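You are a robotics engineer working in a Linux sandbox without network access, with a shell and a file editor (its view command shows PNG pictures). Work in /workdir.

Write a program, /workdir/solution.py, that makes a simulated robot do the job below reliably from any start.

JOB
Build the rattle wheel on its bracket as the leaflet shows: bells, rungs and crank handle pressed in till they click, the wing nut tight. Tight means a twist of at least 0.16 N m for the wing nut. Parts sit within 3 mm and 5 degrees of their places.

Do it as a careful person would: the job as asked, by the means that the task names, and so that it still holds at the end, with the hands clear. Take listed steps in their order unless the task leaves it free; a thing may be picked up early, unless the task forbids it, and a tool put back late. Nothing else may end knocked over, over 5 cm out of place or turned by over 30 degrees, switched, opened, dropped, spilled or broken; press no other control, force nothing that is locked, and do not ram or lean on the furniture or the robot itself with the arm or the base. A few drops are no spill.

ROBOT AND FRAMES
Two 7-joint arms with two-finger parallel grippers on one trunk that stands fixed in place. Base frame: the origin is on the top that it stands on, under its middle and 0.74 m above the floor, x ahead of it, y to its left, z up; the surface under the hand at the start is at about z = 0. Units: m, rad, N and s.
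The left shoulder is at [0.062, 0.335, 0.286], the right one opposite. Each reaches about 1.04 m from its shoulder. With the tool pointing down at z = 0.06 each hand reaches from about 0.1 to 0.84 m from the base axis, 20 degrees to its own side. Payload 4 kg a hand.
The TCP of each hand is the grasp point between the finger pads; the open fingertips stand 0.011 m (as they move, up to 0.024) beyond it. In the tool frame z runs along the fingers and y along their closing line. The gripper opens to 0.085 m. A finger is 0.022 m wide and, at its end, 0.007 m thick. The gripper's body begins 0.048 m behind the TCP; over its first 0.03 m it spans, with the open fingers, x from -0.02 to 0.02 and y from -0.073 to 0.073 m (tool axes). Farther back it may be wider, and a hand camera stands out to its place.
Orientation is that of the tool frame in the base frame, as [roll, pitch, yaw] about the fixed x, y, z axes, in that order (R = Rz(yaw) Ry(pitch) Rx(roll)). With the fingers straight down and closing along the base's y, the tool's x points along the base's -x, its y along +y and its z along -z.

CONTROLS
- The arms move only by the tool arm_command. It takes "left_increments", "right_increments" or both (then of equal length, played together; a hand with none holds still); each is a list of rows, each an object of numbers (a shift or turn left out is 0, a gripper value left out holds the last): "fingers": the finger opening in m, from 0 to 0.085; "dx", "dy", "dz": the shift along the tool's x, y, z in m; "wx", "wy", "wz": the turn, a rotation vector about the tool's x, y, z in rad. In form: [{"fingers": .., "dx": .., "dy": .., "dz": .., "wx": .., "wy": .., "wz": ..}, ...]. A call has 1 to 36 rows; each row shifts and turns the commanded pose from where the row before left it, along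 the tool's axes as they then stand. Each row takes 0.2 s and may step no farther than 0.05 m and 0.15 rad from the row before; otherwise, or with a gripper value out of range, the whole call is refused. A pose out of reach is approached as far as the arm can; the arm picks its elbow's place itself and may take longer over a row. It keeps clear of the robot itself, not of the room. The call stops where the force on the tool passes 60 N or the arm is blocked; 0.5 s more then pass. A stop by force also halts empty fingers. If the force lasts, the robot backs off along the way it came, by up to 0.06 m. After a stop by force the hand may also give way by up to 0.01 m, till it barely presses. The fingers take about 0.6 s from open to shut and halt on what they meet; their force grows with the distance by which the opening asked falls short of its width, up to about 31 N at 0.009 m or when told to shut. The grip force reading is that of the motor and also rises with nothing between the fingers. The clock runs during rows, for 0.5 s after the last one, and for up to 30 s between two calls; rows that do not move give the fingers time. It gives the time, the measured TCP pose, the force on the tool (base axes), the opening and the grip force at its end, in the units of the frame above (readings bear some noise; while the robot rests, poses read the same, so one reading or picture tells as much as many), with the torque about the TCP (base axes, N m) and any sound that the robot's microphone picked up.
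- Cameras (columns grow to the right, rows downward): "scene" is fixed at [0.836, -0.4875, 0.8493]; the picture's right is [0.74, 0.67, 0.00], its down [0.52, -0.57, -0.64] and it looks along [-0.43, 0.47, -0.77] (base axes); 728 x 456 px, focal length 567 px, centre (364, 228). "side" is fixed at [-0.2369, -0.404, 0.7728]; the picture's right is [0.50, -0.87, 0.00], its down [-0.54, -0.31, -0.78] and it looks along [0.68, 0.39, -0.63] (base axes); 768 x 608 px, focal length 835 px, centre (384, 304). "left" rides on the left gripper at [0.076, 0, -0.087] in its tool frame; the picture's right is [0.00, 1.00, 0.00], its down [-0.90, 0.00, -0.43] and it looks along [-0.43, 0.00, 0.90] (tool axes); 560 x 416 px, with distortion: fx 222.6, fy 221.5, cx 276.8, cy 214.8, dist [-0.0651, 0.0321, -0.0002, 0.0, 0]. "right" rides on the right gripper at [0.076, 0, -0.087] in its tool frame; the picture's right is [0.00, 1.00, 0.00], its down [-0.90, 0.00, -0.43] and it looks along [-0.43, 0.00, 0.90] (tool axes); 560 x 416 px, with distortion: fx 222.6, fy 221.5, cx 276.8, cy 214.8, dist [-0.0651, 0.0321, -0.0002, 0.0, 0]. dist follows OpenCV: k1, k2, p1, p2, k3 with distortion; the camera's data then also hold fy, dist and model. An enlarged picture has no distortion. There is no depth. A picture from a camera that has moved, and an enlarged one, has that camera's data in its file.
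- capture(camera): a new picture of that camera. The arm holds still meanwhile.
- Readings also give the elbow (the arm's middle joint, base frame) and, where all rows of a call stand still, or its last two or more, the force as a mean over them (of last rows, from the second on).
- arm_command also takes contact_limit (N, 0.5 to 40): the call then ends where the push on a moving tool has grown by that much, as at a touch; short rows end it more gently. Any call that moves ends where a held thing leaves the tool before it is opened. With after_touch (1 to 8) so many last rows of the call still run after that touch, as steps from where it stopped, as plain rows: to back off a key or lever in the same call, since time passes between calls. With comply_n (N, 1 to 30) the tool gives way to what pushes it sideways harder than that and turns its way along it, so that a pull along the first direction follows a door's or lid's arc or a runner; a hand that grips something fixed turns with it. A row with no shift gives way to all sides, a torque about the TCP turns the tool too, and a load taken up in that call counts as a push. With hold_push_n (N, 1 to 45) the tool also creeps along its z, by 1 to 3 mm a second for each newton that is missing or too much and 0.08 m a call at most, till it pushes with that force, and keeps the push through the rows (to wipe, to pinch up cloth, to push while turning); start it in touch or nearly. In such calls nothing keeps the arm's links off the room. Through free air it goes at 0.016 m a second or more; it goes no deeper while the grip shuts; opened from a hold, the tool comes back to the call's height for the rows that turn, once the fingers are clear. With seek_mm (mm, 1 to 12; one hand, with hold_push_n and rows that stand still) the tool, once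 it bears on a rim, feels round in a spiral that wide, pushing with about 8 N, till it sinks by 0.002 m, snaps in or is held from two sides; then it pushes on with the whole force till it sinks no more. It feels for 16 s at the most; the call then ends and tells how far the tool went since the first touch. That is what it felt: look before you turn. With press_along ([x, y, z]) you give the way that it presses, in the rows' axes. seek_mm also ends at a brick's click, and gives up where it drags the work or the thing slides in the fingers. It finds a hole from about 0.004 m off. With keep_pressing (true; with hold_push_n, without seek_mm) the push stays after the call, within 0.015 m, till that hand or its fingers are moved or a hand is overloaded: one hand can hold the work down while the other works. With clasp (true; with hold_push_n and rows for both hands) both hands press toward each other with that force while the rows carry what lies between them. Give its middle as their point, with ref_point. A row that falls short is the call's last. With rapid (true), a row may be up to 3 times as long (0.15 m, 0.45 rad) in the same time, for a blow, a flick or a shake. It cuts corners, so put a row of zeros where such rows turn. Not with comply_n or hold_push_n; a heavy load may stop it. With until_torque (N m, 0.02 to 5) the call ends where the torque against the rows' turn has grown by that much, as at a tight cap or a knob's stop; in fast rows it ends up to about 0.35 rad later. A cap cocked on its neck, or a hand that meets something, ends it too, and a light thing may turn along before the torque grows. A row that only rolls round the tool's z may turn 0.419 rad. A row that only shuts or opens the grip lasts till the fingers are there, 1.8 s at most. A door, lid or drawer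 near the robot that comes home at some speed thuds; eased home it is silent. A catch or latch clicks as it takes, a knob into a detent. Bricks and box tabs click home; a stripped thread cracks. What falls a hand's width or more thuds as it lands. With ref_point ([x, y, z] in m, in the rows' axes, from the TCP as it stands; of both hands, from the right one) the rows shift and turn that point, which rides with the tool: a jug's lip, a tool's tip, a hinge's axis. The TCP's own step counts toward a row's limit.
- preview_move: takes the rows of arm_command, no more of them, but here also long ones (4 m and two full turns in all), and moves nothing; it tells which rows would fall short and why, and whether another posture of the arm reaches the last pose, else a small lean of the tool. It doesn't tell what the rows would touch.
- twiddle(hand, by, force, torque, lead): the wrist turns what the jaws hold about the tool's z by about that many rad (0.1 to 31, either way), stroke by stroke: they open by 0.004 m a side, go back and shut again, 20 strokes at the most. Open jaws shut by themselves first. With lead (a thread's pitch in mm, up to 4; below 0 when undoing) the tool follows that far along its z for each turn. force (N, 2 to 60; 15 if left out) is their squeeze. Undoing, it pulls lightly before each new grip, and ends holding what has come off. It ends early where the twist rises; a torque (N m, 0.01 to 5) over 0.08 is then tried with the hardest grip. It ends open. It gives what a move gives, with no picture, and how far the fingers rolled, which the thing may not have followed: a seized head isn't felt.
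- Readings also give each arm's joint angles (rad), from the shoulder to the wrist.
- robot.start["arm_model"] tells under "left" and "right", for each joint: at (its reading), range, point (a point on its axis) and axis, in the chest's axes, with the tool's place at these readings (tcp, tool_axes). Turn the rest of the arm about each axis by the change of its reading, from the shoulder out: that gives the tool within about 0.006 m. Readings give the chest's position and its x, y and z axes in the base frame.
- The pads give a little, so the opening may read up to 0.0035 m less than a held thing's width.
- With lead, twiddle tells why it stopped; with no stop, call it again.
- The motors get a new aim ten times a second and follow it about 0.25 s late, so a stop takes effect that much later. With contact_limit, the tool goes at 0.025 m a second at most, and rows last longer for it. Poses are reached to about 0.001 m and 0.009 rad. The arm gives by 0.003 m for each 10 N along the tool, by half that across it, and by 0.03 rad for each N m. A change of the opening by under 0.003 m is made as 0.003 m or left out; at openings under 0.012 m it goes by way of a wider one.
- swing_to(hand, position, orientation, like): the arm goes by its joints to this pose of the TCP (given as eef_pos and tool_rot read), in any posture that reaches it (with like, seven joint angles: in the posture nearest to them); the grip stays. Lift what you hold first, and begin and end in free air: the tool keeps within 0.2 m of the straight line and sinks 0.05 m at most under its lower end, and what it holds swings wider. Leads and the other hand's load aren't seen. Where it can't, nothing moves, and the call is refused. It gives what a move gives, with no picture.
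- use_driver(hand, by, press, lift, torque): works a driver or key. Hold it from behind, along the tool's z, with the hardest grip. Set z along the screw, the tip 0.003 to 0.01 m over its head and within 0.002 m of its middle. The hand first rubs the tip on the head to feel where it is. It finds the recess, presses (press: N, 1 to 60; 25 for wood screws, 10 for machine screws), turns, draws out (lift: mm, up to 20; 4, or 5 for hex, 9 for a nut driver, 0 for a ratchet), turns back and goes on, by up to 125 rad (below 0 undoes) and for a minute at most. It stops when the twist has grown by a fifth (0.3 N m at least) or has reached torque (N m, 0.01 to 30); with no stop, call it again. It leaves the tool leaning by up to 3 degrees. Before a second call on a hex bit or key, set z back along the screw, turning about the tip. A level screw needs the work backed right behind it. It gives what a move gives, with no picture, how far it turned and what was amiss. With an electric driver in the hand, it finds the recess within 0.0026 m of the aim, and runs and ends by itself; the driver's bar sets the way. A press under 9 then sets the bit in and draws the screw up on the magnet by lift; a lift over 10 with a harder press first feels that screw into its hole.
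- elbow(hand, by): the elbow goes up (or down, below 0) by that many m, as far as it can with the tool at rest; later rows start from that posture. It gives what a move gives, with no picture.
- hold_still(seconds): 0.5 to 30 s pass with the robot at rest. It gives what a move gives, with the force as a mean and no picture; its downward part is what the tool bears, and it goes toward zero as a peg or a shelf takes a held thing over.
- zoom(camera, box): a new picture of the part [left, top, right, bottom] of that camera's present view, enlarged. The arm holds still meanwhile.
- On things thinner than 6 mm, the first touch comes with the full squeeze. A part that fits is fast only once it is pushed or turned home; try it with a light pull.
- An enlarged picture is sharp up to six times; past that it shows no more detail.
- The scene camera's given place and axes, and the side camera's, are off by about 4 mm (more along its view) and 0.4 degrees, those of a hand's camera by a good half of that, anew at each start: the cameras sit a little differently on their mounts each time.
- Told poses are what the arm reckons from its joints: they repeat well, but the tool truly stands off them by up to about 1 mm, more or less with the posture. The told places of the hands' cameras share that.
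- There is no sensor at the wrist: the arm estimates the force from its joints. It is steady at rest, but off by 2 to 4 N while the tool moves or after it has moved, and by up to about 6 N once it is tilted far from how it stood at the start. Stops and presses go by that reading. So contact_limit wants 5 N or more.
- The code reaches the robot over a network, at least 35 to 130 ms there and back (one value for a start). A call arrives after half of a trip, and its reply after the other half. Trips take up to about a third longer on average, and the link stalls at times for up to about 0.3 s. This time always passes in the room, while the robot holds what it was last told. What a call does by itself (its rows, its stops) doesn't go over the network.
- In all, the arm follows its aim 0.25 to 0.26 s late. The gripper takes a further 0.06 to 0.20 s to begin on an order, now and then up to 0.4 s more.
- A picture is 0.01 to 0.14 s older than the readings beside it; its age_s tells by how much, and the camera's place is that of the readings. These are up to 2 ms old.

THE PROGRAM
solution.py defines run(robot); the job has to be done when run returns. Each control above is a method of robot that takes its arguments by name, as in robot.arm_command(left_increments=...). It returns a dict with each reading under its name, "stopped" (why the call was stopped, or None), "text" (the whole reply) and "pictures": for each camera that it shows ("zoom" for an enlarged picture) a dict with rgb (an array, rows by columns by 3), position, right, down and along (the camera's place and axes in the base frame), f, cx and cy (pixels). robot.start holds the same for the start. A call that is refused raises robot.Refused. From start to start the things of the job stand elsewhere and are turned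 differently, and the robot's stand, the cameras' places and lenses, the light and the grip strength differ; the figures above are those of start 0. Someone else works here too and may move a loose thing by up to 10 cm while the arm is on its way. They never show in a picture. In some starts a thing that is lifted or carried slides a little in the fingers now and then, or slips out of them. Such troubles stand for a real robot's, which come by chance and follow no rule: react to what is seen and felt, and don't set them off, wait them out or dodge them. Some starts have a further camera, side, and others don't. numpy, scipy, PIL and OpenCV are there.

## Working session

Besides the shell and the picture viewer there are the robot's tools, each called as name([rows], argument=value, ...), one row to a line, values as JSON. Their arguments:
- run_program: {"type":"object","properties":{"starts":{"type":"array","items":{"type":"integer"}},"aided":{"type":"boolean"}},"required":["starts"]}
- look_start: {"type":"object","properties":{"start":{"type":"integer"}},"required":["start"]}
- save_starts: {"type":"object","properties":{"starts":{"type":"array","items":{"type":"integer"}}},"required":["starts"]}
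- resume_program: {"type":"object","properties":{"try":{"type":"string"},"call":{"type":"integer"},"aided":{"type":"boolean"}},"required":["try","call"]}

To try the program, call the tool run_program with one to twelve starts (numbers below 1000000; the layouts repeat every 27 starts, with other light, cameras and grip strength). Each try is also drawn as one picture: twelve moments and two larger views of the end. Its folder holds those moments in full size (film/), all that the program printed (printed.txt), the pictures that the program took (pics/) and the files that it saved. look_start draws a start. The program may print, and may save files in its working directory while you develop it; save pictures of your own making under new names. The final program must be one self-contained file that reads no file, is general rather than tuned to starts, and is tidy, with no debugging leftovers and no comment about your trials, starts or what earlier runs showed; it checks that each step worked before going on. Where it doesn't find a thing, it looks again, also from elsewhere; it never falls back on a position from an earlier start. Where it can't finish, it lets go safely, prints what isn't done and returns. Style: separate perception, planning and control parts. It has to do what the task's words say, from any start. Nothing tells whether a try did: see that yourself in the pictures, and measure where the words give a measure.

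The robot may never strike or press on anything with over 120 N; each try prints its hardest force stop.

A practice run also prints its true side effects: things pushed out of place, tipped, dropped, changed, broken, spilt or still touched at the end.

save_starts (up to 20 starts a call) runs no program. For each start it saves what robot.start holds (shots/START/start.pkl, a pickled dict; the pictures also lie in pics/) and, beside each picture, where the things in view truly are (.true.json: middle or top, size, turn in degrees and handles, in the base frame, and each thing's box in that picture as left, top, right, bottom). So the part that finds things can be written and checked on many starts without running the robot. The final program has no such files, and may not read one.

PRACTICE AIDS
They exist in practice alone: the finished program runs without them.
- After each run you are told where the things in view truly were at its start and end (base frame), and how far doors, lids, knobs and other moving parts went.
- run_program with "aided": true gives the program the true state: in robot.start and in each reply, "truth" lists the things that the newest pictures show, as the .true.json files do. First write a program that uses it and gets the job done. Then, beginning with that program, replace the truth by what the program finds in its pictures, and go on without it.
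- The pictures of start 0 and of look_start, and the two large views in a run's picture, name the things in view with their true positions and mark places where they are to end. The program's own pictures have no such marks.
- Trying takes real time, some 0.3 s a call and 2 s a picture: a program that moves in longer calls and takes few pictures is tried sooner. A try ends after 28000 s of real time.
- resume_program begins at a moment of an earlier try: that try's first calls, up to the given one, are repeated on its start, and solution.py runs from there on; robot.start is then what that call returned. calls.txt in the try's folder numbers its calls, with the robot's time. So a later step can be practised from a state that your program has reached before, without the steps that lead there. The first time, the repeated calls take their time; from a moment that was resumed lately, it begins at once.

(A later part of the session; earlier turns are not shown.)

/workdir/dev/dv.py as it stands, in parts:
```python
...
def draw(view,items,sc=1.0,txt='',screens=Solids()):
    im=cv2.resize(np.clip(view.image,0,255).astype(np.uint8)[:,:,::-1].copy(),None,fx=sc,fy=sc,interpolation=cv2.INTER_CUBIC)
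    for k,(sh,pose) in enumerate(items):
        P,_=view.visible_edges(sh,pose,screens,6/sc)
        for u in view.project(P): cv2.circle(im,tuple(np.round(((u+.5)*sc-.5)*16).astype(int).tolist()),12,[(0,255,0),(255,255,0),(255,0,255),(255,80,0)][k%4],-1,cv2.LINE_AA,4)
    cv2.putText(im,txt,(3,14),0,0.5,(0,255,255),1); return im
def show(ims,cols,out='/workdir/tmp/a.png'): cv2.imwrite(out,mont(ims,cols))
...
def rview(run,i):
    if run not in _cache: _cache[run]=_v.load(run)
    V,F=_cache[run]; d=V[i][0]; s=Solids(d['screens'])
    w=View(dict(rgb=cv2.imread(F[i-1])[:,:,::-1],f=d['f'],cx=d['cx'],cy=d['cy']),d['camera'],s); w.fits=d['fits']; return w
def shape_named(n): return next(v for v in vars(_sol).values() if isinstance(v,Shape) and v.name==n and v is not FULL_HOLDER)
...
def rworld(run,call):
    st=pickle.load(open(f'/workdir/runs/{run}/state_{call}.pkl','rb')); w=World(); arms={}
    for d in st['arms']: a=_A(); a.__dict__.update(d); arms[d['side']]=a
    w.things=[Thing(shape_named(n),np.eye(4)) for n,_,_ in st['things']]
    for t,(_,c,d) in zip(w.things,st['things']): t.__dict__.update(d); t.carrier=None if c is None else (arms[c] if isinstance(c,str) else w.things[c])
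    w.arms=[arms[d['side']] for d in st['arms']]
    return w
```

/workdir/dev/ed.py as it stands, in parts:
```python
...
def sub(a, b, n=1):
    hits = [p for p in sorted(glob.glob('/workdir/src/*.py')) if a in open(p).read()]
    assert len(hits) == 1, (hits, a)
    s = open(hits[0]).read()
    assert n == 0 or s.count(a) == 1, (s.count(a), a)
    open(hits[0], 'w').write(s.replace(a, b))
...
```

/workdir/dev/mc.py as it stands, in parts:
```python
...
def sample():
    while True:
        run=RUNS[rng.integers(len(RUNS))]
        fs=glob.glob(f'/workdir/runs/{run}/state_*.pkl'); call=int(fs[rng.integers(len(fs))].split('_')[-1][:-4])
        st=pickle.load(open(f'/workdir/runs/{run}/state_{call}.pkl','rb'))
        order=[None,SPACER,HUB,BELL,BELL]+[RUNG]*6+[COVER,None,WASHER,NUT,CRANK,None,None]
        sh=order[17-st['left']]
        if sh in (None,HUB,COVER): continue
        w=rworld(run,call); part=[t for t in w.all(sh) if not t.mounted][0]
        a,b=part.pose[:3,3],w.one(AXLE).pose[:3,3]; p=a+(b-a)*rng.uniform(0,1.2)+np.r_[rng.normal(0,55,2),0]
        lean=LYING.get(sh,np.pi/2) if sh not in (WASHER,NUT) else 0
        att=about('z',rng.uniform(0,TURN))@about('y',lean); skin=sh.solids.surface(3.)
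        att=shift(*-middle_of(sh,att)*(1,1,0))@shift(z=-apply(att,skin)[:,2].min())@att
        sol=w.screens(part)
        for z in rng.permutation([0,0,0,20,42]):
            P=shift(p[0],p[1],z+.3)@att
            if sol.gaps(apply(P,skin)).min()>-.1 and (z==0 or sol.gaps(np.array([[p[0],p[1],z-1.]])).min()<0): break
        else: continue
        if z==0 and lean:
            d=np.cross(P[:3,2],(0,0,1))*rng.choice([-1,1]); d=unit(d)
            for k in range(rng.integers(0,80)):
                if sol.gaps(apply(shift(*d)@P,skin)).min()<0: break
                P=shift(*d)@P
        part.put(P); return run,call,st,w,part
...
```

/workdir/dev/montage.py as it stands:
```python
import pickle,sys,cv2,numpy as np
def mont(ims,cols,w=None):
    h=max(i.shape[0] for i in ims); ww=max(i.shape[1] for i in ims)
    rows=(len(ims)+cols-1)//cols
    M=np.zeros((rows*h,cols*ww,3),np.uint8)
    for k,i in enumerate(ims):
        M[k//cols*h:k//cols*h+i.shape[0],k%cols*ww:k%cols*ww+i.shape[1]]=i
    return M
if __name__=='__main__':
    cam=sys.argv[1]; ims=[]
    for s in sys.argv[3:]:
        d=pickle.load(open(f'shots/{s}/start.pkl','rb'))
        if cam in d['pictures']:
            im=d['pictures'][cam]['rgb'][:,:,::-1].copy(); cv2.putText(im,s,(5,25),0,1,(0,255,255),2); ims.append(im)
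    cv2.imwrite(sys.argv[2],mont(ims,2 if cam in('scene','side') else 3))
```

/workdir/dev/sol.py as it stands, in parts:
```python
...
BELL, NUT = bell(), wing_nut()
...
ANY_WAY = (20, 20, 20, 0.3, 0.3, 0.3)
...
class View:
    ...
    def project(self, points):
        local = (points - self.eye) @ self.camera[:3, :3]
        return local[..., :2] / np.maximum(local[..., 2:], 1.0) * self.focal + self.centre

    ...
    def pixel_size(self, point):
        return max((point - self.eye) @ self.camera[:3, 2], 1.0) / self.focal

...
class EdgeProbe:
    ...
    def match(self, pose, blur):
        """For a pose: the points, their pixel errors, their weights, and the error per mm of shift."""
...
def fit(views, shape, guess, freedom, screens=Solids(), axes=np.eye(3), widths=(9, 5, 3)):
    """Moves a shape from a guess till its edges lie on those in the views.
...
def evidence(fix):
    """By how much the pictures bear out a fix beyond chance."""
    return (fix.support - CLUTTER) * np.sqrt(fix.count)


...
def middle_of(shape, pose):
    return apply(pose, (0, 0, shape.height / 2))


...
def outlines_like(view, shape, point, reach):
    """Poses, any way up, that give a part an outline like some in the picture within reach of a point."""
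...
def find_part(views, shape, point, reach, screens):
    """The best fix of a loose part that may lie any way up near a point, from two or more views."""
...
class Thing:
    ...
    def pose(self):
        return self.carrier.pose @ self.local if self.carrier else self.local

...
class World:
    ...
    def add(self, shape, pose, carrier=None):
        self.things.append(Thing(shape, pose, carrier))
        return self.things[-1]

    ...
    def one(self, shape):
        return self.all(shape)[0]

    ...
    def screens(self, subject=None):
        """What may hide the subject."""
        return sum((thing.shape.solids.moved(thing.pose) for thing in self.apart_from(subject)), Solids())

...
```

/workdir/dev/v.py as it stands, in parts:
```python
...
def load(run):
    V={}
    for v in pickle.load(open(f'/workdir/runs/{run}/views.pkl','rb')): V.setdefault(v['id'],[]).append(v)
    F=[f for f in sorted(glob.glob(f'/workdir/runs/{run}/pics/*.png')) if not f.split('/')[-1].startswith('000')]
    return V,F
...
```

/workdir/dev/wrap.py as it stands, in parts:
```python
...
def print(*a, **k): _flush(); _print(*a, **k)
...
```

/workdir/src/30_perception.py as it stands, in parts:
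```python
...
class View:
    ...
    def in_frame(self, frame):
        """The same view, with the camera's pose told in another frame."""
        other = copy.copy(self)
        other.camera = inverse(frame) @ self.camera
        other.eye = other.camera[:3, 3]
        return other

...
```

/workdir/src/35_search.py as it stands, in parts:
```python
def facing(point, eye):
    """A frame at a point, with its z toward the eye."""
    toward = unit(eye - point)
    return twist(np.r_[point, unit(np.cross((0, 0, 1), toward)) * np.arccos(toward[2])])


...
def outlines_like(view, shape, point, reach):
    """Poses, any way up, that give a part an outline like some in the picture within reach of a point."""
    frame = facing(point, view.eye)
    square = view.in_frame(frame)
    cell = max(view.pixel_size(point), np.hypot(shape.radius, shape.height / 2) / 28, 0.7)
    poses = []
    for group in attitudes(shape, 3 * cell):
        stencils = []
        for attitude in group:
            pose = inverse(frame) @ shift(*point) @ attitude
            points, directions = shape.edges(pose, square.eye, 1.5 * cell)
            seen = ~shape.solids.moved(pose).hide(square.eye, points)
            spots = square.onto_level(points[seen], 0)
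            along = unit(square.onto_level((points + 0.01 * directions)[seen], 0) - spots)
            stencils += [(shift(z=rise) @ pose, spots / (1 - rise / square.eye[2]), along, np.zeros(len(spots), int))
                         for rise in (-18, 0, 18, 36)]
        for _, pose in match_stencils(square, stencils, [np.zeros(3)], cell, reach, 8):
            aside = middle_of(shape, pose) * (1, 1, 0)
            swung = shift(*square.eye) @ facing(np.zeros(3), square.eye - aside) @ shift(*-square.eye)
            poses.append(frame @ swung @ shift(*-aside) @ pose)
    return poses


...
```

```bash
cd /workdir; cat > tmp/t.py <<'EOF'
import sys; sys.path.insert(0,'/workdir/dev')
from dv import *
import sol
w=rworld('039_start14',364); w.one(NUT).astray=True; S=w.screens()
V=[rview('042_start14',i) for i in (7,8,9)]
P=fit(V,NUT,np.load('tmp/P.npy'),ANY_WAY,S).pose
point=np.array((733,-30,107.)); shape=NUT
print([v.grain for v in V])
for g in (None,1.5,2.5,4):
    t=time.time()
    for view in V:
        v=copy.copy(view)
        if g: v.grain=max(g,view.grain)
        poses=outlines_like(v,shape,point,50)
        alone=[fit([view],shape,p,ANY_WAY,widths=(6,3)) for p in poses]
        alone.sort(key=evidence,reverse=True)
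        d=[np.linalg.norm(view.project(middle_of(NUT,f.pose))-view.project(middle_of(NUT,P)))*view.pixel_size(point) for f in alone]
        ang=[np.degrees(np.arccos(np.clip(f.pose[:3,2]@P[:3,2],-1,1))) for f in alone]
        print(g,[(i,round(x,1),int(a),round(f.support,2)) for i,(x,a,f) in enumerate(zip(d,ang,alone)) if x<6], round(evidence(alone[0]),1), round(evidence(fit([view],shape,P,ANY_WAY,widths=(6,3))),1))
    print(time.time()-t)
show([draw(v,[(NUT,P)],1.0) for v in V],3)
EOF
python3 tmp/t.py
```

```text
[0.7490883469581604, 0.6683024764060974, 0.777180552482605]
None [(33, np.float64(5.3), 88, 0.33)] 1.2 3.4
None [] 0.7 3.1
None [(3, np.float64(3.2), 37, 0.48), (8, np.float64(0.3), 86, 0.43)] 1.3 3.6
23.40010142326355
1.5 [(0, np.float64(2.0), 1, 0.68), (4, np.float64(5.7), 88, 0.51)] 2.3 3.4
1.5 [(0, np.float64(2.3), 2, 0.58)] 1.4 3.1
1.5 [(0, np.float64(0.1), 1, 0.78), (5, np.float64(3.2), 37, 0.48)] 3.6 3.6
23.051764965057373
2.5 [(0, np.float64(2.0), 1, 0.68), (5, np.float64(5.7), 88, 0.51), (10, np.float64(3.4), 60, 0.48)] 2.3 3.4
2.5 [(0, np.float64(2.3), 2, 0.58), (3, np.float64(4.1), 93, 0.5), (9, np.float64(2.5), 25, 0.46), (17, np.float64(2.2), 32, 0.42)] 1.4 3.1
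2.5 [(0, np.float64(0.1), 1, 0.78), (2, np.float64(4.5), 36, 0.52)] 3.6 3.6
23.610954999923706
4 [(0, np.float64(2.0), 1, 0.68), (4, np.float64(5.7), 88, 0.51), (8, np.float64(3.4), 60, 0.48)] 2.3 3.4
4 [(0, np.float64(2.3), 2, 0.58), (3, np.float64(4.1), 93, 0.5), (15, np.float64(2.2), 32, 0.42), (18, np.float64(2.4), 91, 0.41)] 1.4 3.1
4 [(0, np.float64(0.1), 1, 0.78), (2, np.float64(4.5), 36, 0.52)] 3.6 3.6
24.37395977973938
```

View /workdir/tmp/a.png

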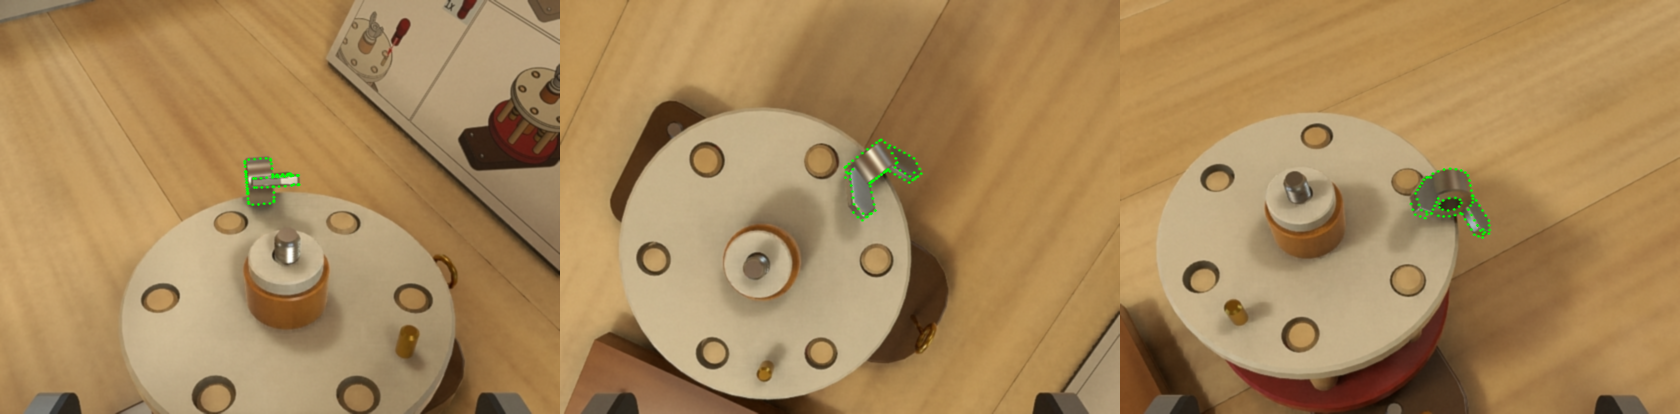

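```bash
cd /workdir; grep -h -c find_part runs/0[3-4]*/out.txt | paste -sd' '; for f in runs/0[2-4]*/out.txt; do grep -H find_part $f | awk '{for(i=1;i<=NF;i++) if($i=="sup" && $(i+1)>0.58) print}' | cut -c1-170; done | sed 's/out.txt: *find_part//' | head -70
```

```text
2 0 0 0 15 1 40 0 15 14 5 11 13 4 10 4 2 22 9 5 664 8 1 3 9 5 0 0 0 0 32 0
runs/028_start7/ rung pic[73, 74, 75] at [825.  62.   8.] -> (819.8 63.4 0.0 y-9.6 l0.3) sup 0.87 n289 ev 7.2 9.7s
runs/028_start7/ crank handle pic[170, 171, 172] at [739. -23. 104.] -> (750.4 -15.1 63.0 y-110.8 l48.4) sup 0.88 n16 ev 1.7 14.0s
runs/030_start28/ hub disc pic[23, 24, 25] at [224.   0.  29.] -> (226.4 1.2 -0.8 y-1.5 l0.2) sup 0.94 n918 ev 14.8 9.5s
runs/030_start28/ rung pic[95, 96, 97] at [226.   1.  31.] -> (226.2 1.7 -0.5 y-7.5 l0.0) sup 0.87 n259 ev 6.8 10.4s
runs/030_start35/ rung pic[74, 75, 76] at [ 190. -134.   31.] -> (189.8 -134.1 -0.2 y-6.8 l0.2) sup 0.88 n255 ev 6.8 11.2s
runs/030_start35/ rung pic[118, 119, 120] at [280. 159.   8.] -> (187.4 174.2 4.0 y-89.0 l89.9) sup 0.59 n293 ev 2.4 10.8s
runs/030_start35/ rung pic[133, 134, 135] at [466. 474.   6.] -> (473.6 471.9 4.0 y85.0 l89.2) sup 0.60 n338 ev 2.7 8.4s
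runs/030_start35/ rung pic[142, 143, 144] at [359. -43.   8.] -> (359.0 1.9 11.7 y-21.2 l86.7) sup 0.60 n246 ev 2.3 8.0s
runs/030_start36/ bell pic[46, 47, 48] at [ 313. -111.   14.] -> (313.5 -111.0 0.3 y-5.4 l0.5) sup 0.86 n235 ev 6.3 17.1s
runs/031_start27/ spacer pic[26, 27, 28] at [ 500. -150.   26.] -> (511.0 -166.6 20.1 y-7.4 l0.6) sup 0.91 n307 ev 8.1 7.9s
runs/031_start27/ rung pic[97, 98, 99] at [564.  -8.  26.] -> (518.7 6.6 26.4 y69.5 l89.9) sup 0.91 n322 ev 8.3 10.0s
runs/031_start27/ rung pic[107, 108, 109] at [549.  -4.  26.] -> (523.2 -39.3 26.4 y63.5 l89.6) sup 0.94 n314 ev 8.7 8.2s
runs/031_start27/ rung pic[110, 111, 112] at [553. -51.  27.] -> (523.2 -39.0 26.9 y-113.2 l90.0) sup 0.95 n330 ev 9.2 10.3s
runs/031_start27/ rung pic[119, 120, 121] at [611. -36.  51.] -> (610.2 -34.0 20.2 y30.8 l1.0) sup 0.87 n349 ev 7.9 11.8s
runs/031_start37/ hub disc pic[22, 23, 24] at [ 775. -284.   29.] -> (772.2 -278.5 -0.2 y-6.4 l0.1) sup 0.94 n914 ev 14.9 12.7s
runs/031_start37/ bell pic[52, 53, 54] at [ 534. -410.   26.] -> (529.8 -400.5 20.6 y-3.6 l0.4) sup 0.78 n223 ev 5.0 18.9s
runs/031_start37/ rung pic[95, 96, 97] at [ 502. -437.   26.] -> (488.1 -428.5 4.8 y1.0 l0.4) sup 0.81 n253 ev 5.7 9.1s
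runs/031_start37/ rung pic[119, 120, 121] at [ 709. -401.    8.] -> (741.4 -384.8 6.5 y-62.4 l90.1) sup 0.79 n312 ev 6.0 9.0s
runs/031_start38/ spacer pic[20, 21, 22] at [473.  31.   8.] -> (470.4 27.9 -0.6 y97.1 l2.7) sup 0.89 n291 ev 7.6 7.2s
runs/031_start38/ hub disc pic[40, 41, 42] at [ 240. -148.   29.] -> (242.7 -147.9 -1.0 y-103.5 l0.2) sup 0.88 n987 ev 13.7 11.3s
runs/031_start38/ bell pic[58, 59, 60] at [495. -11.   8.] -> (476.9 -31.5 5.5 y101.7 l77.9) sup 0.76 n258 ev 5.0 14.5s
runs/031_start38/ bell pic[72, 73, 74] at [513. -32.  29.] -> (508.7 -19.0 25.4 y-105.3 l74.1) sup 0.67 n261 ev 3.6 18.8s
runs/031_start38/ bell pic[95, 96, 97] at [425. 164.   8.] -> (376.4 180.8 21.5 y-120.9 l78.6) sup 0.61 n64 ev 1.3 14.2s
runs/031_start38/ bell pic[98, 99, 100] at [369. 169.  24.] -> (366.1 166.5 5.9 y0.3 l5.0) sup 0.70 n57 ev 1.9 14.6s
runs/031_start38/ bell pic[101, 102, 103] at [423. -32.  47.] -> (443.0 3.3 41.6 y174.6 l180.0) sup 0.89 n80 ev 3.9 14.9s
runs/031_start38/ bell pic[104, 105, 106] at [443.   3.  28.] -> (442.8 3.7 41.7 y175.1 l177.3) sup 0.94 n82 ev 4.4 15.7s
runs/032_start30/ spacer pic[20, 21, 22] at [349. -35.  23.] -> (349.1 -35.8 16.6 y-7.7 l1.2) sup 0.77 n260 ev 5.2 8.5s
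runs/032_start30/ rung pic[69, 70, 71] at [350.   8.  47.] -> (322.4 23.2 47.7 y-99.8 l89.9) sup 0.94 n332 ev 8.9 9.4s
runs/032_start30/ rung pic[83, 84, 85] at [460.   9.  51.] -> (460.7 10.1 20.7 y-1.3 l0.2) sup 0.93 n258 ev 7.6 11.9s
runs/032_start30/ rung pic[102, 103, 104] at [480. -53.  53.] -> (481.4 -52.2 5.9 y-0.8 l0.1) sup 0.90 n181 ev 6.1 12.8s
runs/032_start30/ cover disc pic[155, 156, 157] at [146. 140.  13.] -> (138.3 143.3 -0.0 y30.1 l0.4) sup 0.94 n963 ev 15.3 9.0s
runs/032_start33/ hub disc pic[24, 25, 26] at [180. -80.  29.] -> (180.6 -80.5 -0.1 y44.0 l0.1) sup 0.90 n973 ev 14.0 10.1s
runs/032_start33/ bell pic[47, 48, 49] at [505. -77.  26.] -> (491.9 -53.6 10.0 y166.1 l89.9) sup 0.81 n142 ev 4.3 12.5s
runs/032_start33/ bell pic[55, 56, 57] at [488. -91.  10.] -> (490.9 -79.1 10.3 y173.8 l89.6) sup 0.72 n247 ev 4.3 16.1s
runs/032_start33/ bell pic[63, 64, 65] at [ 515. -114.   29.] -> (504.4 -124.5 26.4 y57.6 l76.3) sup 0.75 n235 ev 4.7 19.8s
runs/032_start33/ bell pic[71, 72, 73] at [ 515. -114.   34.] -> (514.8 -115.0 20.9 y-15.1 l1.3) sup 0.80 n233 ev 5.3 19.0s
runs/032_start33/ bell pic[95, 96, 97] at [573. -90.  26.] -> (573.4 -90.7 21.1 y9.3 l0.6) sup 0.83 n228 ev 5.7 17.0s
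runs/032_start35/ hub disc pic[42, 43, 44] at [376.  -3.  20.] -> (338.8 40.6 10.6 y143.6 l11.5) sup 0.88 n842 ev 12.6 7.8s
runs/032_start35/ hub disc pic[45, 46, 47] at [333.  41.  39.] -> (338.8 40.7 10.4 y-155.5 l11.4) sup 0.89 n961 ev 13.7 10.6s
runs/032_start35/ hub disc pic[53, 54, 55] at [ 196. -134.   29.] -> (189.8 -135.1 -0.4 y-50.2 l0.7) sup 0.90 n931 ev 13.7 15.3s
runs/032_start35/ bell pic[79, 80, 81] at [493. -73.  23.] -> (490.8 -70.7 20.7 y-5.2 l1.9) sup 0.72 n236 ev 4.2 14.3s
runs/032_start35/ rung pic[109, 110, 111] at [521.  24.  53.] -> (522.4 25.8 4.8 y5.3 l0.4) sup 0.95 n177 ev 6.6 12.4s
runs/032_start37/ hub disc pic[24, 25, 26] at [ 663. -423.   29.] -> (661.8 -421.6 16.2 y151.2 l0.1) sup 0.89 n950 ev 13.7 8.5s
runs/032_start37/ rung pic[69, 70, 71] at [ 478. -405.   26.] -> (490.4 -413.4 20.3 y-18.4 l0.3) sup 0.83 n398 ev 7.7 14.0s
runs/032_start37/ rung pic[72, 73, 74] at [ 490. -414.   52.] -> (490.6 -413.3 20.6 y4.2 l0.8) sup 0.82 n345 ev 6.8 11.8s
runs/032_start37/ washer pic[124, 125, 126] at [ 561. -393.   26.] -> (562.7 -393.0 20.2 y-123.1 l1.7) sup 0.91 n287 ev 7.7 5.8s
runs/032_start38/ rung pic[76, 77, 78] at [527. 217.  41.] -> (573.7 205.8 10.0 y107.1 l90.0) sup 0.62 n287 ev 2.9 13.3s
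runs/032_start38/ rung pic[79, 80, 81] at [562.  33.  26.] -> (553.4 35.1 13.1 y1.2 l4.5) sup 0.70 n309 ev 4.4 11.8s
runs/032_start38/ washer pic[142, 143, 144] at [442.   1. 104.] -> (442.7 0.5 97.2 y102.6 l1.9) sup 0.92 n224 ev 7.1 6.4s
runs/032_start38/ wing nut pic[173, 174, 175] at [618. -65.  26.] -> (618.1 -64.6 20.0 y76.3 l1.4) sup 0.65 n406 ev 4.1 14.7s
runs/032_start40/ rung pic[63, 64, 65] at [505. -51.  26.] -> (494.4 -41.3 20.2 y0.5 l0.1) sup 0.91 n390 ev 9.0 18.8s
runs/032_start40/ rung pic[85, 86, 87] at [532. -42.  26.] -> (479.2 -22.4 25.9 y41.6 l89.8) sup 0.98 n314 ev 9.3 12.6s
runs/032_start40/ rung pic[95, 96, 97] at [497. -11.  51.] -> (497.9 -10.3 20.3 y-0.2 l0.2) sup 0.94 n258 ev 7.9 11.3s
runs/032_start40/ washer pic[128, 129, 130] at [428.  -9. 104.] -> (426.6 -9.0 98.1 y-130.7 l1.9) sup 0.87 n289 ev 7.2 5.7s
runs/033_start55/ bell pic[45, 46, 47] at [479.  73.   8.] -> (484.3 86.5 9.1 y-46.4 l88.8) sup 0.75 n225 ev 4.5 15.8s
runs/033_start55/ bell pic[57, 58, 59] at [274. -54.   9.] -> (266.0 -39.1 6.3 y-117.9 l76.5) sup 0.84 n256 ev 6.2 22.3s
runs/033_start56/ spacer pic[20, 21, 22] at [502. -47.  26.] -> (499.0 -41.4 29.3 y6.5 l89.2) sup 0.81 n265 ev 5.9 6.4s
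runs/033_start56/ spacer pic[32, 33, 34] at [488. -95.  29.] -> (490.6 -88.4 29.5 y111.6 l91.2) sup 0.81 n292 ev 6.2 6.7s
runs/033_start56/ spacer pic[41, 42, 43] at [ 517. -134.   29.] -> (510.6 -135.0 28.9 y114.7 l90.6) sup 0.77 n261 ev 5.2 17.4s
runs/033_start56/ spacer pic[49, 50, 51] at [ 517. -133.   30.] -> (497.6 -93.0 28.9 y102.1 l89.8) sup 0.77 n244 ev 5.0 8.7s
runs/033_start56/ spacer pic[52, 53, 54] at [504. -91.  29.] -> (497.0 -93.4 28.5 y-88.4 l92.1) sup 0.77 n276 ev 5.3 11.7s
runs/033_start56/ spacer pic[64, 65, 66] at [ 517. -134.   29.] -> (515.8 -127.0 29.1 y32.9 l90.7) sup 0.82 n264 ev 6.1 6.8s
runs/033_start56/ spacer pic[73, 74, 75] at [ 517. -134.   29.] -> (518.5 -140.3 28.0 y-177.9 l87.0) sup 0.77 n278 ev 5.3 6.8s
runs/033_start56/ spacer pic[82, 83, 84] at [ 517. -134.   29.] -> (515.8 -127.5 29.0 y11.5 l89.8) sup 0.81 n255 ev 5.7 7.0s
runs/033_start56/ spacer pic[91, 92, 93] at [ 517. -134.   29.] -> (515.1 -126.7 28.8 y18.5 l90.2) sup 0.84 n251 ev 6.1 7.3s
runs/033_start56/ spacer pic[100, 101, 102] at [ 517. -134.   29.] -> (515.8 -126.9 29.6 y28.8 l91.0) sup 0.83 n298 ev 6.5 6.8s
runs/033_start56/ spacer pic[109, 110, 111] at [ 517. -134.   29.] -> (515.2 -127.4 29.3 y7.6 l89.5) sup 0.81 n258 ev 5.9 6.5s
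runs/033_start56/ spacer pic[121, 122, 123] at [ 517. -134.   29.] -> (517.7 -141.2 29.1 y4.9 l90.4) sup 0.83 n262 ev 6.2 7.0s
runs/033_start56/ spacer pic[130, 131, 132] at [ 517. -134.   29.] -> (514.3 -127.3 28.9 y7.7 l89.6) sup 0.83 n256 ev 6.1 7.0s
runs/033_start56/ spacer pic[139, 140, 141] at [ 517. -134.   29.] -> (514.0 -127.2 28.7 y35.8 l91.2) sup 0.84 n282 ev 6.5 6.2s
```

```bash
cd /workdir; cat > dev/bench_find.py <<'EOF'
import sys,re; sys.path.insert(0,'/workdir/dev')
from dv import *
import sol, os
from multiprocessing import Pool
cases=[]
for f in sorted(glob.glob('/workdir/runs/03[0-9]*/out.txt')):
    run=f.split('/')[-2]; seen=set(); call=0
    for l in open(f):
        m=re.match(r'\s+#(\d+)',l)
        if m: call=int(m.group(1))
        m=re.match(r'\s+find_part (.*) pic\[(.*)\] at \[(.*)\] -> \((\S+) (\S+) (\S+) y(\S+) l(\S+)\) sup (\S+) n(\d+) ev (\S+)',l)
        if m and float(m.group(11))>3.5 and 'disc' not in m.group(1):
            key=(m.group(1),round(float(m.group(8))/30)) 
            if key in seen: continue
            seen.add(key)
            cases.append((run,call,m.group(1),[int(x) for x in m.group(2).split(',')],np.array(m.group(3).split(),float),np.array([float(m.group(i)) for i in (4,5,6)]),float(m.group(8)),float(m.group(11))))
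def one(c):
    run,call,name,pics,point,pos,lean,ev=c
    try:
        st=sorted(int(re.findall(r'state_(\d+)',f)[0]) for f in glob.glob(f'/workdir/runs/{run}/state_*.pkl')); st=[s for s in st if s<=call]
        if not st: return
        w=rworld(run,st[-1]); shape=shape_named(name)
        for t in w.things:
            if t.shape is shape and not t.mounted: t.astray=True
        V=[rview(run,i) for i in pics]; S=w.screens(); out=[]
        for g in FLOORS:
            def ef(view,*a,_f=EF,g=g):
                v=copy.copy(view); v.grain=max(g,view.grain); return _f(v,*a)
            sol.edge_field=ef
            hits=0
            fx=find_part(V,shape,point,50,S)
            out.append('%.1f/%.1f'%(evidence(fx),np.linalg.norm(middle_of(shape,fx.pose)-pos)))
        print(run,name,pics[0],'l%.0f ev %.1f'%(lean,ev),out,flush=True)
    except Exception as e: print(run,name,'err',repr(e))
EF=sol.edge_field; FLOORS=eval(sys.argv[1])
print(len(cases))
with Pool(2) as p: p.map(one,cases,1)
EOF
OMP_NUM_THREADS=1 timeout 575 python3 dev/bench_find.py "(2.5,)" 2>&1 | tail -70
```

```text
43
030_start35 rung 74 l0 ev 6.8 ['6.8/32.0']
030_start28 rung 95 l0 ev 6.8 ['6.8/32.4']
031_start27 spacer 26 l1 ev 8.1 ['8.1/7.0']
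030_start36 bell 46 l0 ev 6.3 ['6.3/14.0']
031_start27 rung 97 l90 ev 8.3 ['8.2/32.0']
031_start27 rung 119 l1 ev 7.9 ['7.7/31.8']
031_start37 bell 52 l0 ev 5.0 ['4.9/14.0']
031_start37 rung 95 l0 ev 5.7 ['3.9/65.1']
031_start38 spacer 20 l3 ev 7.6 ['7.5/6.9']
031_start37 rung 119 l90 ev 6.0 ['6.1/32.0']
031_start38 bell 58 l78 ev 5.0 ['5.1/14.1']
031_start38 bell 72 l74 ev 3.6 ['3.7/14.1']
032_start30 spacer 20 l1 ev 5.2 ['5.2/7.0']
031_start38 bell 101 l180 ev 3.9 ['-0.4/94.5']
032_start30 rung 69 l90 ev 8.9 ['8.9/32.0']
032_start30 rung 83 l0 ev 7.6 ['7.7/32.1']
032_start33 bell 47 l90 ev 4.3 ['4.4/14.1']
032_start33 bell 71 l1 ev 5.3 ['5.3/14.1']
032_start35 bell 79 l2 ev 4.2 ['4.0/14.0']
032_start35 rung 109 l0 ev 6.6 ['7.3/59.0']
032_start37 washer 124 l2 ev 7.7 ['7.7/3.0']
032_start37 rung 69 l0 ev 7.7 ['7.7/32.0']
032_start38 washer 142 l2 ev 7.1 ['7.6/3.4']
032_start38 rung 79 l4 ev 4.4 ['8.8/38.8']
032_start40 rung 63 l0 ev 9.0 ['9.0/32.0']
032_start40 rung 85 l90 ev 9.3 ['9.3/32.0']
032_start40 washer 128 l2 ev 7.2 ['7.4/3.0']
032_start38 wing nut 173 l1 ev 4.1 ['4.1/9.4']
033_start55 bell 45 l89 ev 4.5 ['4.5/14.0']
033_start56 spacer 20 l89 ev 5.9 ['6.1/7.0']
033_start58 washer 128 l22 ev 3.8 ['3.8/2.8']
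033_start58 rung 48 l1 ev 7.0 ['7.0/32.0']
033_start58 washer 138 l2 ev 7.3 ['7.3/2.8']
033_start61 bell 38 l76 ev 5.6 ['5.6/14.0']
033_start61 bell 56 l1 ev 5.9 ['5.9/14.0']
033_start66 bell 29 l80 ev 5.0 ['5.0/14.0']
033_start66 bell 47 l0 ev 5.8 ['5.8/14.0']
033_start66 rung 81 l14 ev 7.1 ['7.1/32.0']
```

```bash
cd /workdir; sed -i 's/^print(len(cases))/if len(sys.argv)>2: cases=[c for i,c in enumerate(cases) if eval(sys.argv[2])]\nprint(len(cases))/' dev/bench_find.py; OMP_NUM_THREADS=1 timeout 575 python3 dev/bench_find.py "(0,1.8)" "i>=38 or (c[0],c[3][0]) in (('031_start37',95),('031_start38',101))" 2>&1 | tail -70
```

```text
7
031_start37 rung 95 l0 ev 5.7 ['3.9/65.1', '3.9/65.1']
031_start38 bell 101 l180 ev 3.9 ['0.1/96.1', '-0.4/94.5']
```

```bash
cd /workdir; pkill -f bench_find; grep -H find_part runs/03[3-9]*/out.txt | awk '{for(i=1;i<=NF;i++) if($i=="ev" && $(i+1)>3.5) print}' | grep -v start56 | cut -c6-170 | sed 's/out.txt: *find_part//' | tail -22; ls -la runs/03[4-7]*/views.pkl; cat dev/v.py | head -20; free -g
```

```text
033_start63/ hub disc pic[1795, 1796, 1797] at [323.  -8.   8.] -> (340.6 -28.1 10.9 y-170.4 l11.6) sup 0.91 n1062 ev 15.1 6.3s
033_start63/ hub disc pic[1798, 1799, 1800] at [335. -28.  39.] -> (340.7 -27.9 11.1 y9.5 l11.8) sup 0.89 n931 ev 13.5 8.9s
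033_start63/ hub disc pic[1888, 1889, 1890] at [323.  -8.  40.] -> (340.8 -27.9 11.0 y9.5 l11.7) sup 0.90 n954 ev 13.8 9.7s
033_start63/ hub disc pic[1904, 1905, 1906] at [323.  -8.   8.] -> (341.4 -28.5 11.7 y-170.6 l12.7) sup 0.73 n1062 ev 9.3 6.5s
033_start63/ hub disc pic[1907, 1908, 1909] at [335. -28.  40.] -> (340.9 -27.9 11.5 y9.4 l11.9) sup 0.88 n935 ev 13.1 10.5s
033_start63/ hub disc pic[1994, 1995, 1996] at [323.  -8.  40.] -> (340.9 -27.7 11.6 y-51.3 l11.8) sup 0.90 n959 ev 13.8 9.2s
033_start63/ hub disc pic[1997, 1998, 1999] at [323.  -8.   8.] -> (340.8 -28.0 11.2 y-170.5 l11.8) sup 0.89 n1065 ev 14.3 7.1s
033_start63/ hub disc pic[2000, 2001, 2002] at [335. -28.  40.] -> (340.6 -28.0 10.9 y9.5 l11.7) sup 0.91 n934 ev 14.1 10.0s
033_start66/ bell pic[29, 30, 31] at [ 468. -616.    8.] -> (475.7 -601.8 6.3 y172.3 l79.7) sup 0.76 n261 ev 5.0 14.8s
033_start66/ bell pic[39, 40, 41] at [ 643. -346.   29.] -> (653.9 -336.6 28.5 y-66.1 l87.0) sup 0.79 n236 ev 5.3 18.1s
033_start66/ bell pic[47, 48, 49] at [ 734. -685.   14.] -> (733.6 -684.9 0.6 y6.0 l0.4) sup 0.84 n226 ev 5.8 28.9s
033_start66/ rung pic[81, 82, 83] at [ 584. -383.   26.] -> (578.9 -388.8 5.8 y-7.3 l14.2) sup 0.89 n267 ev 7.1 10.9s
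033_start66/ rung pic[91, 92, 93] at [ 734. -685.   31.] -> (734.0 -684.5 0.6 y17.1 l0.5) sup 0.83 n259 ev 6.1 9.4s
033_start66/ cover disc pic[137, 138, 139] at [ 597. -601.   13.] -> (596.5 -600.1 -0.3 y113.7 l0.2) sup 0.92 n978 ev 14.7 8.1s
034_start55/ bell pic[6, 7, 8] at [513. -39.  34.] -> (512.9 -38.2 20.8 y6.0 l0.6) sup 0.76 n228 ev 4.8 11.3s
035_start63/ hub disc pic[4, 5, 6] at [339. -28.  29.] -> (341.0 -27.9 11.4 y-170.4 l11.9) sup 0.91 n941 ev 14.0 7.9s
035_start63/ hub disc pic[13, 14, 15] at [328. -28.  29.] -> (330.7 -27.7 9.8 y-103.6 l10.7) sup 0.90 n961 ev 14.0 6.4s
035_start63/ hub disc pic[22, 23, 24] at [ 180. -106.   29.] -> (180.7 -103.6 -0.4 y-102.3 l0.1) sup 0.91 n987 ev 14.3 6.2s
037_start61/ bell pic[7, 8, 9] at [900.  54.   8.] -> (909.9 74.3 9.8 y-178.0 l87.7) sup 0.73 n245 ev 4.4 11.9s
037_start61/ bell pic[15, 16, 17] at [880.  66.  10.] -> (890.3 80.0 9.4 y160.2 l87.8) sup 0.73 n249 ev 4.5 11.2s
037_start61/ bell pic[23, 24, 25] at [610. 244.   9.] -> (605.7 258.1 10.1 y37.2 l90.9) sup 0.85 n239 ev 6.2 11.9s
037_start61/ bell pic[31, 32, 33] at [609. 245.  14.] -> (609.1 243.4 0.6 y-7.8 l0.8) sup 0.88 n224 ev 6.4 11.2s
-rw-r--r-- 1 agent agent 135030 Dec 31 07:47 runs/034_start55/views.pkl
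-rw-r--r-- 1 agent agent 250076 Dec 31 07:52 runs/035_start63/views.pkl
-rw-r--r-- 1 agent agent 315176 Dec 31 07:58 runs/036_start56/views.pkl
-rw-r--r-- 1 agent agent 291347 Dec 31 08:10 runs/037_start61/views.pkl
"v.py run cols scale id... : pictures of a run with the fits drawn"
import sys,pickle,glob,cv2,numpy as np
sys.path.insert(0,'/workdir/dev')
from montage import mont
def load(run):
    V={}
    for v in pickle.load(open(f'/workdir/runs/{run}/views.pkl','rb')): V.setdefault(v['id'],[]).append(v)
    F=[f for f in sorted(glob.glob(f'/workdir/runs/{run}/pics/*.png')) if not f.split('/')[-1].startswith('000')]
    return V,F
if __name__=='__main__':
    run=sys.argv[1]; V,F=load(run); ims=[]; sc=float(sys.argv[3])
    for a in sys.argv[4:]:
        i=int(a.rstrip('n')); im=cv2.imread(F[i-1]); im=cv2.resize(im,None,fx=sc,fy=sc,interpolation=cv2.INTER_AREA)
        if not a.endswith('n'):
            for k,f in enumerate(sum([v['fits'] for v in V.get(i,[])],[])[-3:]):
                for u in f['pts']: cv2.circle(im,tuple(np.round(((u+.5)*sc-.5)*16).astype(int).tolist()),14,[(0,255,0),(255,255,0),(255,0,255)][k%3],-1,cv2.LINE_AA,4)
        cv2.putText(im,str(i),(3,14),0,0.5,(0,255,255),1); ims.append(im)
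    cv2.imwrite('/workdir/tmp/a.png',mont(ims,int(sys.argv[2])))
               total        used        free      shared  buff/cache   available
Mem:               3           0           3           0           0           3
Swap:              0           0           0
```

```bash
cd /workdir; cat dev/ed.py; cat > tmp/e.py <<'EOF'
import sys; sys.path.insert(0,'/workdir/dev')
from ed import *
sub("""    square = view.in_frame(frame)
""","""    square = view.in_frame(frame)
    square.grain = max(view.grain, WOOD_GRAIN)
""")
sub("""def facing(point, eye):""","""WOOD_GRAIN = 2.0  # the contrast of the table's figure and of soft shadows


def facing(point, eye):""")
EOF
python3 tmp/e.py; tail -c 300 src/30_perception.py; head -8 src/35_search.py; cat dev/x_res.py tmp/x.py; cat dev/x_drop.py dev/x_noside.py; cat src/60_control.py
```

```text
import glob
def sub(a, b, n=1):
    hits = [p for p in sorted(glob.glob('/workdir/src/*.py')) if a in open(p).read()]
    assert len(hits) == 1, (hits, a)
    s = open(hits[0]).read()
    assert n == 0 or s.count(a) == 1, (s.count(a), a)
    open(hits[0], 'w').write(s.replace(a, b))
def between(a, b, new):
    "replaces from the start of a up to (not including) b"
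    hits = [p for p in sorted(glob.glob('/workdir/src/*.py')) if a in open(p).read()]
    assert len(hits) == 1, (hits, a)
    s = open(hits[0]).read(); assert s.count(a) == 1, a
    i = s.index(a); j = s.index(b, i + len(a)) if b else len(s)
    open(hits[0], 'w').write(s[:i] + new + s[j:])
out('z', turn * 60 * DEG) for turn in range(6)]
    screens = screens + shape.solids.moved(pose)
    scores = [evidence(fit([view], marks, each, (0.3, 0.3, 0, 0, 0, 0), screens, widths=(3,))) for each in poses]
    return poses[np.argmax(scores)] if max(scores) > max(scores[0], 0) + 1.2 else pose


WOOD_GRAIN = 2.0  # the contrast of the table's figure and of soft shadows


def facing(point, eye):
    """A frame at a point, with its z toward the eye."""
    toward = unit(eye - point)
    return twist(np.r_[point, unit(np.cross((0, 0, 1), toward)) * np.arccos(toward[2])])


import os as _os, re as _re
_k = int(_re.search(r'start(\d+)', _os.getcwd()).group(1))
RESUME, AT, _N, _LOST = {55: (('033_start55', 185), 167, 1, None), 61: (('033_start61', 198), 184, 1, None),
                         56: (('033_start56', 21), 34, 1, (SPACER, (427, -25, 140))), 63: (('033_start63', 48), 61, 1, (HUB, (362, -40, 150)))}[_k]
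CAP = AT + 330
def experiment(job):
    if _LOST:
        t = job.world.one(_LOST[0]); t.put(shift(*_LOST[1])); t.astray = True
    del job.steps[_N:]
    job.work()

RESUME, AT = ('039_start14', 364), 406
def experiment(job):
    arm = job.arm
    def tell(): print('   joints', arm.joints, 'want', posture(arm, arm.pose) * arm.senses, 'elbow', job.robot.last['right_elbow'], elbow_of(arm, wrist_of(arm.pose)))
    def up():
        r = job.robot.elbow(hand='right', by=0.3); arm.read(r); arm.aim = arm.pose; tell()
    def go(x, y, z, h, t):
        try: job.go(arm, shift(x, y, z) @ pointing(h * DEG, t * DEG), 85)
        except Setback as e: print(e)
        tell()
    up()
    go(690.7, -54.2, 212.3, 30, 15); up()
    go(700.7, -112.8, 200.8, 90, 48); up()
    go(636.4, 24.7, 143.9, -30, 62); up()
    go(700.7, -112.8, 200.8, 90, 48); up()
    go(565.3, -14.4, 259.2, 0, 48); up()
    go(723.9, -156.3, 95.5, -30, 32); up()
    job.go(arm, parking(arm)); tell(); up()

# dev only: opens the fingers during some carries, to practise the recovery
import os as _os, re as _re
_m = _re.search(r'(\d+)_start(\d+)', _os.getcwd())
_rng = np.random.default_rng([int(_m.group(1)), int(_m.group(2))] if _m else 0)
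_DROPS = set(_rng.choice(13, globals().get('N_DROPS', 3), replace=False).tolist())
_carry0 = Handler.carry
_seen = []
def _carry(self, goal):
    part = self.arm.held
    if part not in _seen:
        _seen.append(part)
        if len(_seen) - 1 in _DROPS:
            self.robot.drop = (_rng.uniform(0.05, 0.9), (self.arm.gap + 14) / 1000); print('INJECT', part.shape.name, '%.2f' % self.robot.drop[0])
    return _carry0(self, goal)
Handler.carry = _carry

_ji0 = Job.__init__
def _ji1(self, robot):
    import os, re
    _ji0(self, robot)
    m = re.search(r'start(\d+)', os.getcwd()); print('cwd', os.getcwd())
    if m and int(m.group(1)) % 2 or not m and int(robot.start['pictures']['scene']['rgb'].sum()) % 2: self.cameras = ['scene']; print('NO SIDE CAMERA')
Job.__init__ = _ji1
# ======================================================================================
# Control: one arm with its gripper and camera
# ======================================================================================

CLICKS = ('snap', 'click')


class Setback(Exception):
    """A step did not work; it can be tried again."""


class Slipped(Setback):
    """The held part left the fingers."""


class FellShort(Setback):
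    """The arm did not get where it was sent."""


class Impasse(Exception):
    """The job cannot go on."""


def zoom_box(pixel, half_height, size):
    """A box of the picture's own proportions about a pixel, moved to lie inside it."""
    size = np.array(size, float)
    half = np.clip(half_height / size[1], 1 / 12, 1 / 2) * size
    middle = np.clip(pixel, half, size - half)
    return [int(round(value)) for value in np.r_[middle - half, middle + half]]


def frame_of(position, axes):
    """The pose for a position in m and three axes."""
    pose = shift(*np.array(position) * 1000)
    pose[:3, :3] = np.transpose(axes)
    return pose


class Arm:
    """Moves one arm by poses. `aim` follows the pose that the arm was last told; `pose` is the measured one."""

    def __init__(self, robot, side, sounds):
        self.robot, self.side, self.sounds = robot, side, sounds
        start = robot.start
        self.model = model = start['arm_model'][side]
        self.chest = frame_of(start['chest position'], start['chest axes'])
        self.shoulder = apply(self.chest, np.array(model['point'][1]) * 1000)
        self.senses = np.resize([np.sign(model['axis'][0][2]), 1], 7)  # the arms' joints count as mirror images
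        self.lens = {key: start['pictures'][side][key] for key in ('f', 'cx', 'cy')}
        self.picture_size = start['pictures'][side]['rgb'].shape[1::-1]
        self.mount, self.calibrated, self.overview = CAMERA_MOUNT, False, None
        self.held, self.aim_is_sure = None, True
        self.read(start)
        self.aim = self.pose

    def read(self, reply):
        self.pose = shift(*np.array(reply[self.side + '_eef_pos']) * 1000)
        self.pose[:3, :3] = Rotation.from_euler('xyz', reply[self.side + '_tool_rot']).as_matrix()
        self.gap = reply[self.side + '_finger_gap'] * 1000
        self.force = np.array(reply[self.side + '_ft_force'], float)
        self.torque = np.array(reply[self.side + '_torque'], float)
        self.joints = np.array(reply[self.side + '_joint angles'], float)
        self.stopped = reply['stopped']
        self.sounds += [line for line in reply['text'].splitlines() if line.startswith('heard')]

    def heard(self, *words):
        return any(word in sound for sound in self.sounds for word in words)

    def run(self, poses, gap=None, **options):
        """Plays one row for each pose. Returns whether a touch or a twist ended it early."""
        poses = list(poses)
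        while poses:
            batch, poses = poses[:36], poses[36:]
            rows = []
            for before, after in zip([self.aim] + batch, batch):
                step = untwist(inverse(before) @ after) * [1e-3, 1e-3, 1e-3, 1, 1, 1]
                rows.append({key: float(value) for key, value in zip(('dx', 'dy', 'dz', 'wx', 'wy', 'wz'), step)
                             if abs(value) > 1e-7} or {'dz': 0.0})
            if gap is not None:
                rows[0]['fingers'] = min(gap, 85) / 1000
            self.read(self.robot.arm_command(**{self.side + '_increments': rows}, **options))
            self.aim = batch[-1]
            if self.stopped or 'hold_push_n' in options:
                self.aim, self.aim_is_sure = self.pose, False
            if self.held and gap is None and ('left the tool' in (self.stopped or '')
                                              or self.gap < GRIPS[self.held.shape].width / 3):
                raise Slipped(f'the {self.held.shape.name} slipped out of the fingers')
            if self.stopped:
                if options:
                    return True
                raise Setback(f'the {self.side} arm was stopped: {self.stopped}')
        return False

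    def line(self, goal, step, start=None):
        """Poses on the straight way to a goal."""
        start = self.aim if start is None else start
        turn = untwist(inverse(start) @ goal)[3:]
        count = int(max(np.linalg.norm(goal[:3, 3] - start[:3, 3]) / step, np.linalg.norm(turn) / 0.1)) + 1
        return [between(start, goal, 0.0, k / count) for k in range(1, count + 1)]

    def glide(self, poses, gap=None):
        """Runs through free air, and learns from where the arm comes to rest what it is truly told."""
        self.run(list(poses) + [poses[-1]], gap)
        miss = untwist(inverse(self.aim) @ self.pose)
        if np.linalg.norm(miss[:3]) > 12 or np.linalg.norm(miss[3:]) > 0.1:
            self.aim, self.aim_is_sure = self.pose, False
            raise FellShort(f'the {self.side} arm did not get where it was sent')
        self.aim = self.aim @ twist(miss * (0.4 if self.aim_is_sure else 1.0))
        self.aim_is_sure = True

    @property
    def flipped(self):
        """Whether the wrist is bent the other way than usual."""
        return self.joints[5] < 0

    @property
    def askew(self):
        """Whether the elbow or the wrist has swung so far aside that a joint might run into its stop."""
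        return self.flipped or abs(self.joints[2]) > (1.2 if self.joints[1] > 0.1 else 0.6) or abs(self.joints[4]) > 1.9

    def tool_at(self, joints):
        """The tool's pose at these joint angles."""
        model, pose = self.model, self.chest
        for point, axis, turn in zip(np.array(model['point']) * 1000, np.array(model['axis']), joints - model['at']):
            pose = pose @ twist(np.r_[point, axis * turn]) @ shift(*-point)
        return pose @ frame_of(model['tcp'], model['tool_axes'])

    def swing_to(self, goal, joints):
        self.read(self.robot.swing_to(hand=self.side, position=(goal[:3, 3] / 1000).tolist(), like=joints.tolist(),
                                      orientation=Rotation.from_matrix(goal[:3, :3]).as_euler('xyz').tolist()))
        self.aim, self.aim_is_sure = self.pose, False

    def swing(self, goal):
        """Goes by the joints to a pose in free air, in stages if it must, and ends with the elbow up."""
        joints = posture(self, goal) * self.senses
        try:
            self.swing_to(goal, joints)
        except self.robot.Refused:
            for stage in np.linspace(self.joints, joints, 6)[1:-1]:
                with contextlib.suppress(self.robot.Refused):
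                    self.swing_to(self.tool_at(stage), stage)
            self.swing_to(goal, joints)

    def rise_to(self, height):
        """Goes straight up to a height, as far as it can."""
        self.run(self.line(shift(z=max(0, height - self.aim[2, 3])) @ self.aim, 30))
        self.aim, self.aim_is_sure = self.pose, False

    def settle(self, goal):
        """Goes to a nearby pose, and corrects till it stands there."""
        for _ in range(2):
            self.glide(self.line(goal, 15))
            miss = untwist(inverse(goal) @ self.pose)
            if np.linalg.norm((miss[:3] + np.cross(miss[3:], (0, 0, 40)))[:2]) < 0.7:
                break

    def follow(self, way, goal, gap=None):
        """Rises to a way, follows it and comes down on the goal."""
        stride, poses = (30 if self.held else 42), []
        if way[0][2, 3] - self.aim[2, 3] > 1:
            first = shift(z=min(16, way[0][2, 3] - self.aim[2, 3])) @ self.aim
            poses += self.line(first, 8) + self.line(way[0], 22, first) + [way[0]]
        last = poses[-1] if poses else self.aim
        for pose, following in zip(way[1:], way[2:] + [None]):
            step = None if following is None else untwist(inverse(last) @ following)
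            if step is None or np.linalg.norm(step[:3]) > stride or np.linalg.norm(step[3:]) > 0.148:
                step = untwist(inverse(last) @ pose)
                fits = np.linalg.norm(step[:3]) <= stride and np.linalg.norm(step[3:]) <= 0.148
                poses += [pose] if fits else self.line(pose, stride, last)
                last = pose
        if way[-1][2, 3] - goal[2, 3] > 1:
            poses += [way[-1]] + self.line(goal, 20, way[-1])
        self.glide(poses, gap)

    def nudge(self, *offsets, step=8, **options):
        """Shifts the tool by one offset after the other, along the base's axes."""
        poses = [self.aim]
        for offset in offsets:
            poses += self.line(shift(*offset) @ poses[-1], step, poses[-1])
        return self.run(poses[1:], **options)

    def roll(self, angle, step, **options):
        """Turns the tool about its own z."""
        count = int(abs(angle) / step) + 1
        return self.run([self.aim @ about('z', angle * k / count) for k in range(1, count + 1)], **options)

    def swivel(self, point, angle):
        """Turns the tool about the vertical through a point; returns that turn as a pose."""
        turns = [shift(*point) @ about('z', each) @ shift(*-point)
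                 for each in np.linspace(0, angle, int(abs(angle) / 0.12) + 2)[1:]]
        self.run([turn @ self.aim for turn in turns + turns[-1:]])
        return turns[-1]

    def press(self, force, travel):
        """Pushes down till it clicks, the force is reached or the tool has sunk by `travel`, and eases off.

        Under load the arm creeps outward, so it goes in steps and steers back to keep the push straight.
        """
        start, before, unloaded = self.pose[:3, 3], self.aim, self.force
        inward, level = unit((self.shoulder - start) * (1, 1, 0)), np.array([1.0, 1.0, 0.0])
        for _ in range(20):
            if self.heard(*CLICKS) or self.force[2] > force - 1 or start[2] - self.pose[2, 3] > travel:
                break
            drift = (self.pose[:3, 3] - start - 0.1 * (self.force - unloaded)) * level
            step = np.clip((force - self.force[2]) / 2.5, 1.5, 4.0)
            self.nudge(step * (0.16 * inward - (0, 0, 1)) - 0.8 * drift, (0, 0, 0))
        self.run(self.line(shift(z=self.pose[2, 3] - start[2]) @ before, 6))

    def rest(self):
        """Reads the force and the twist at rest."""
        self.read(self.robot.hold_still(seconds=0.5))

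    def set_gap(self, gap):
        self.run([self.aim], gap)

    def look(self, point, size):
        """A picture of about `size` mm around a point."""
        camera = self.pose @ self.mount
        local = apply(inverse(camera), point)
        ray = local[:2] / max(local[2], 1.0)
        pixel = ray * (1 - 0.05 * min(ray @ ray, 1.0)) * self.lens['f'] + (self.lens['cx'], self.lens['cy'])
        box = zoom_box(pixel, self.lens['f'] * size / 2 / max(local[2], 1.0), self.picture_size)
        picture = self.robot.zoom(camera=self.side, box=box)['pictures']['zoom']
        return View(picture, camera, fingers(self.gap).moved(self.pose))

    def look_wide(self):
        return self.look(apply(self.pose @ self.mount, (0, 0, 300)), 1000)
```

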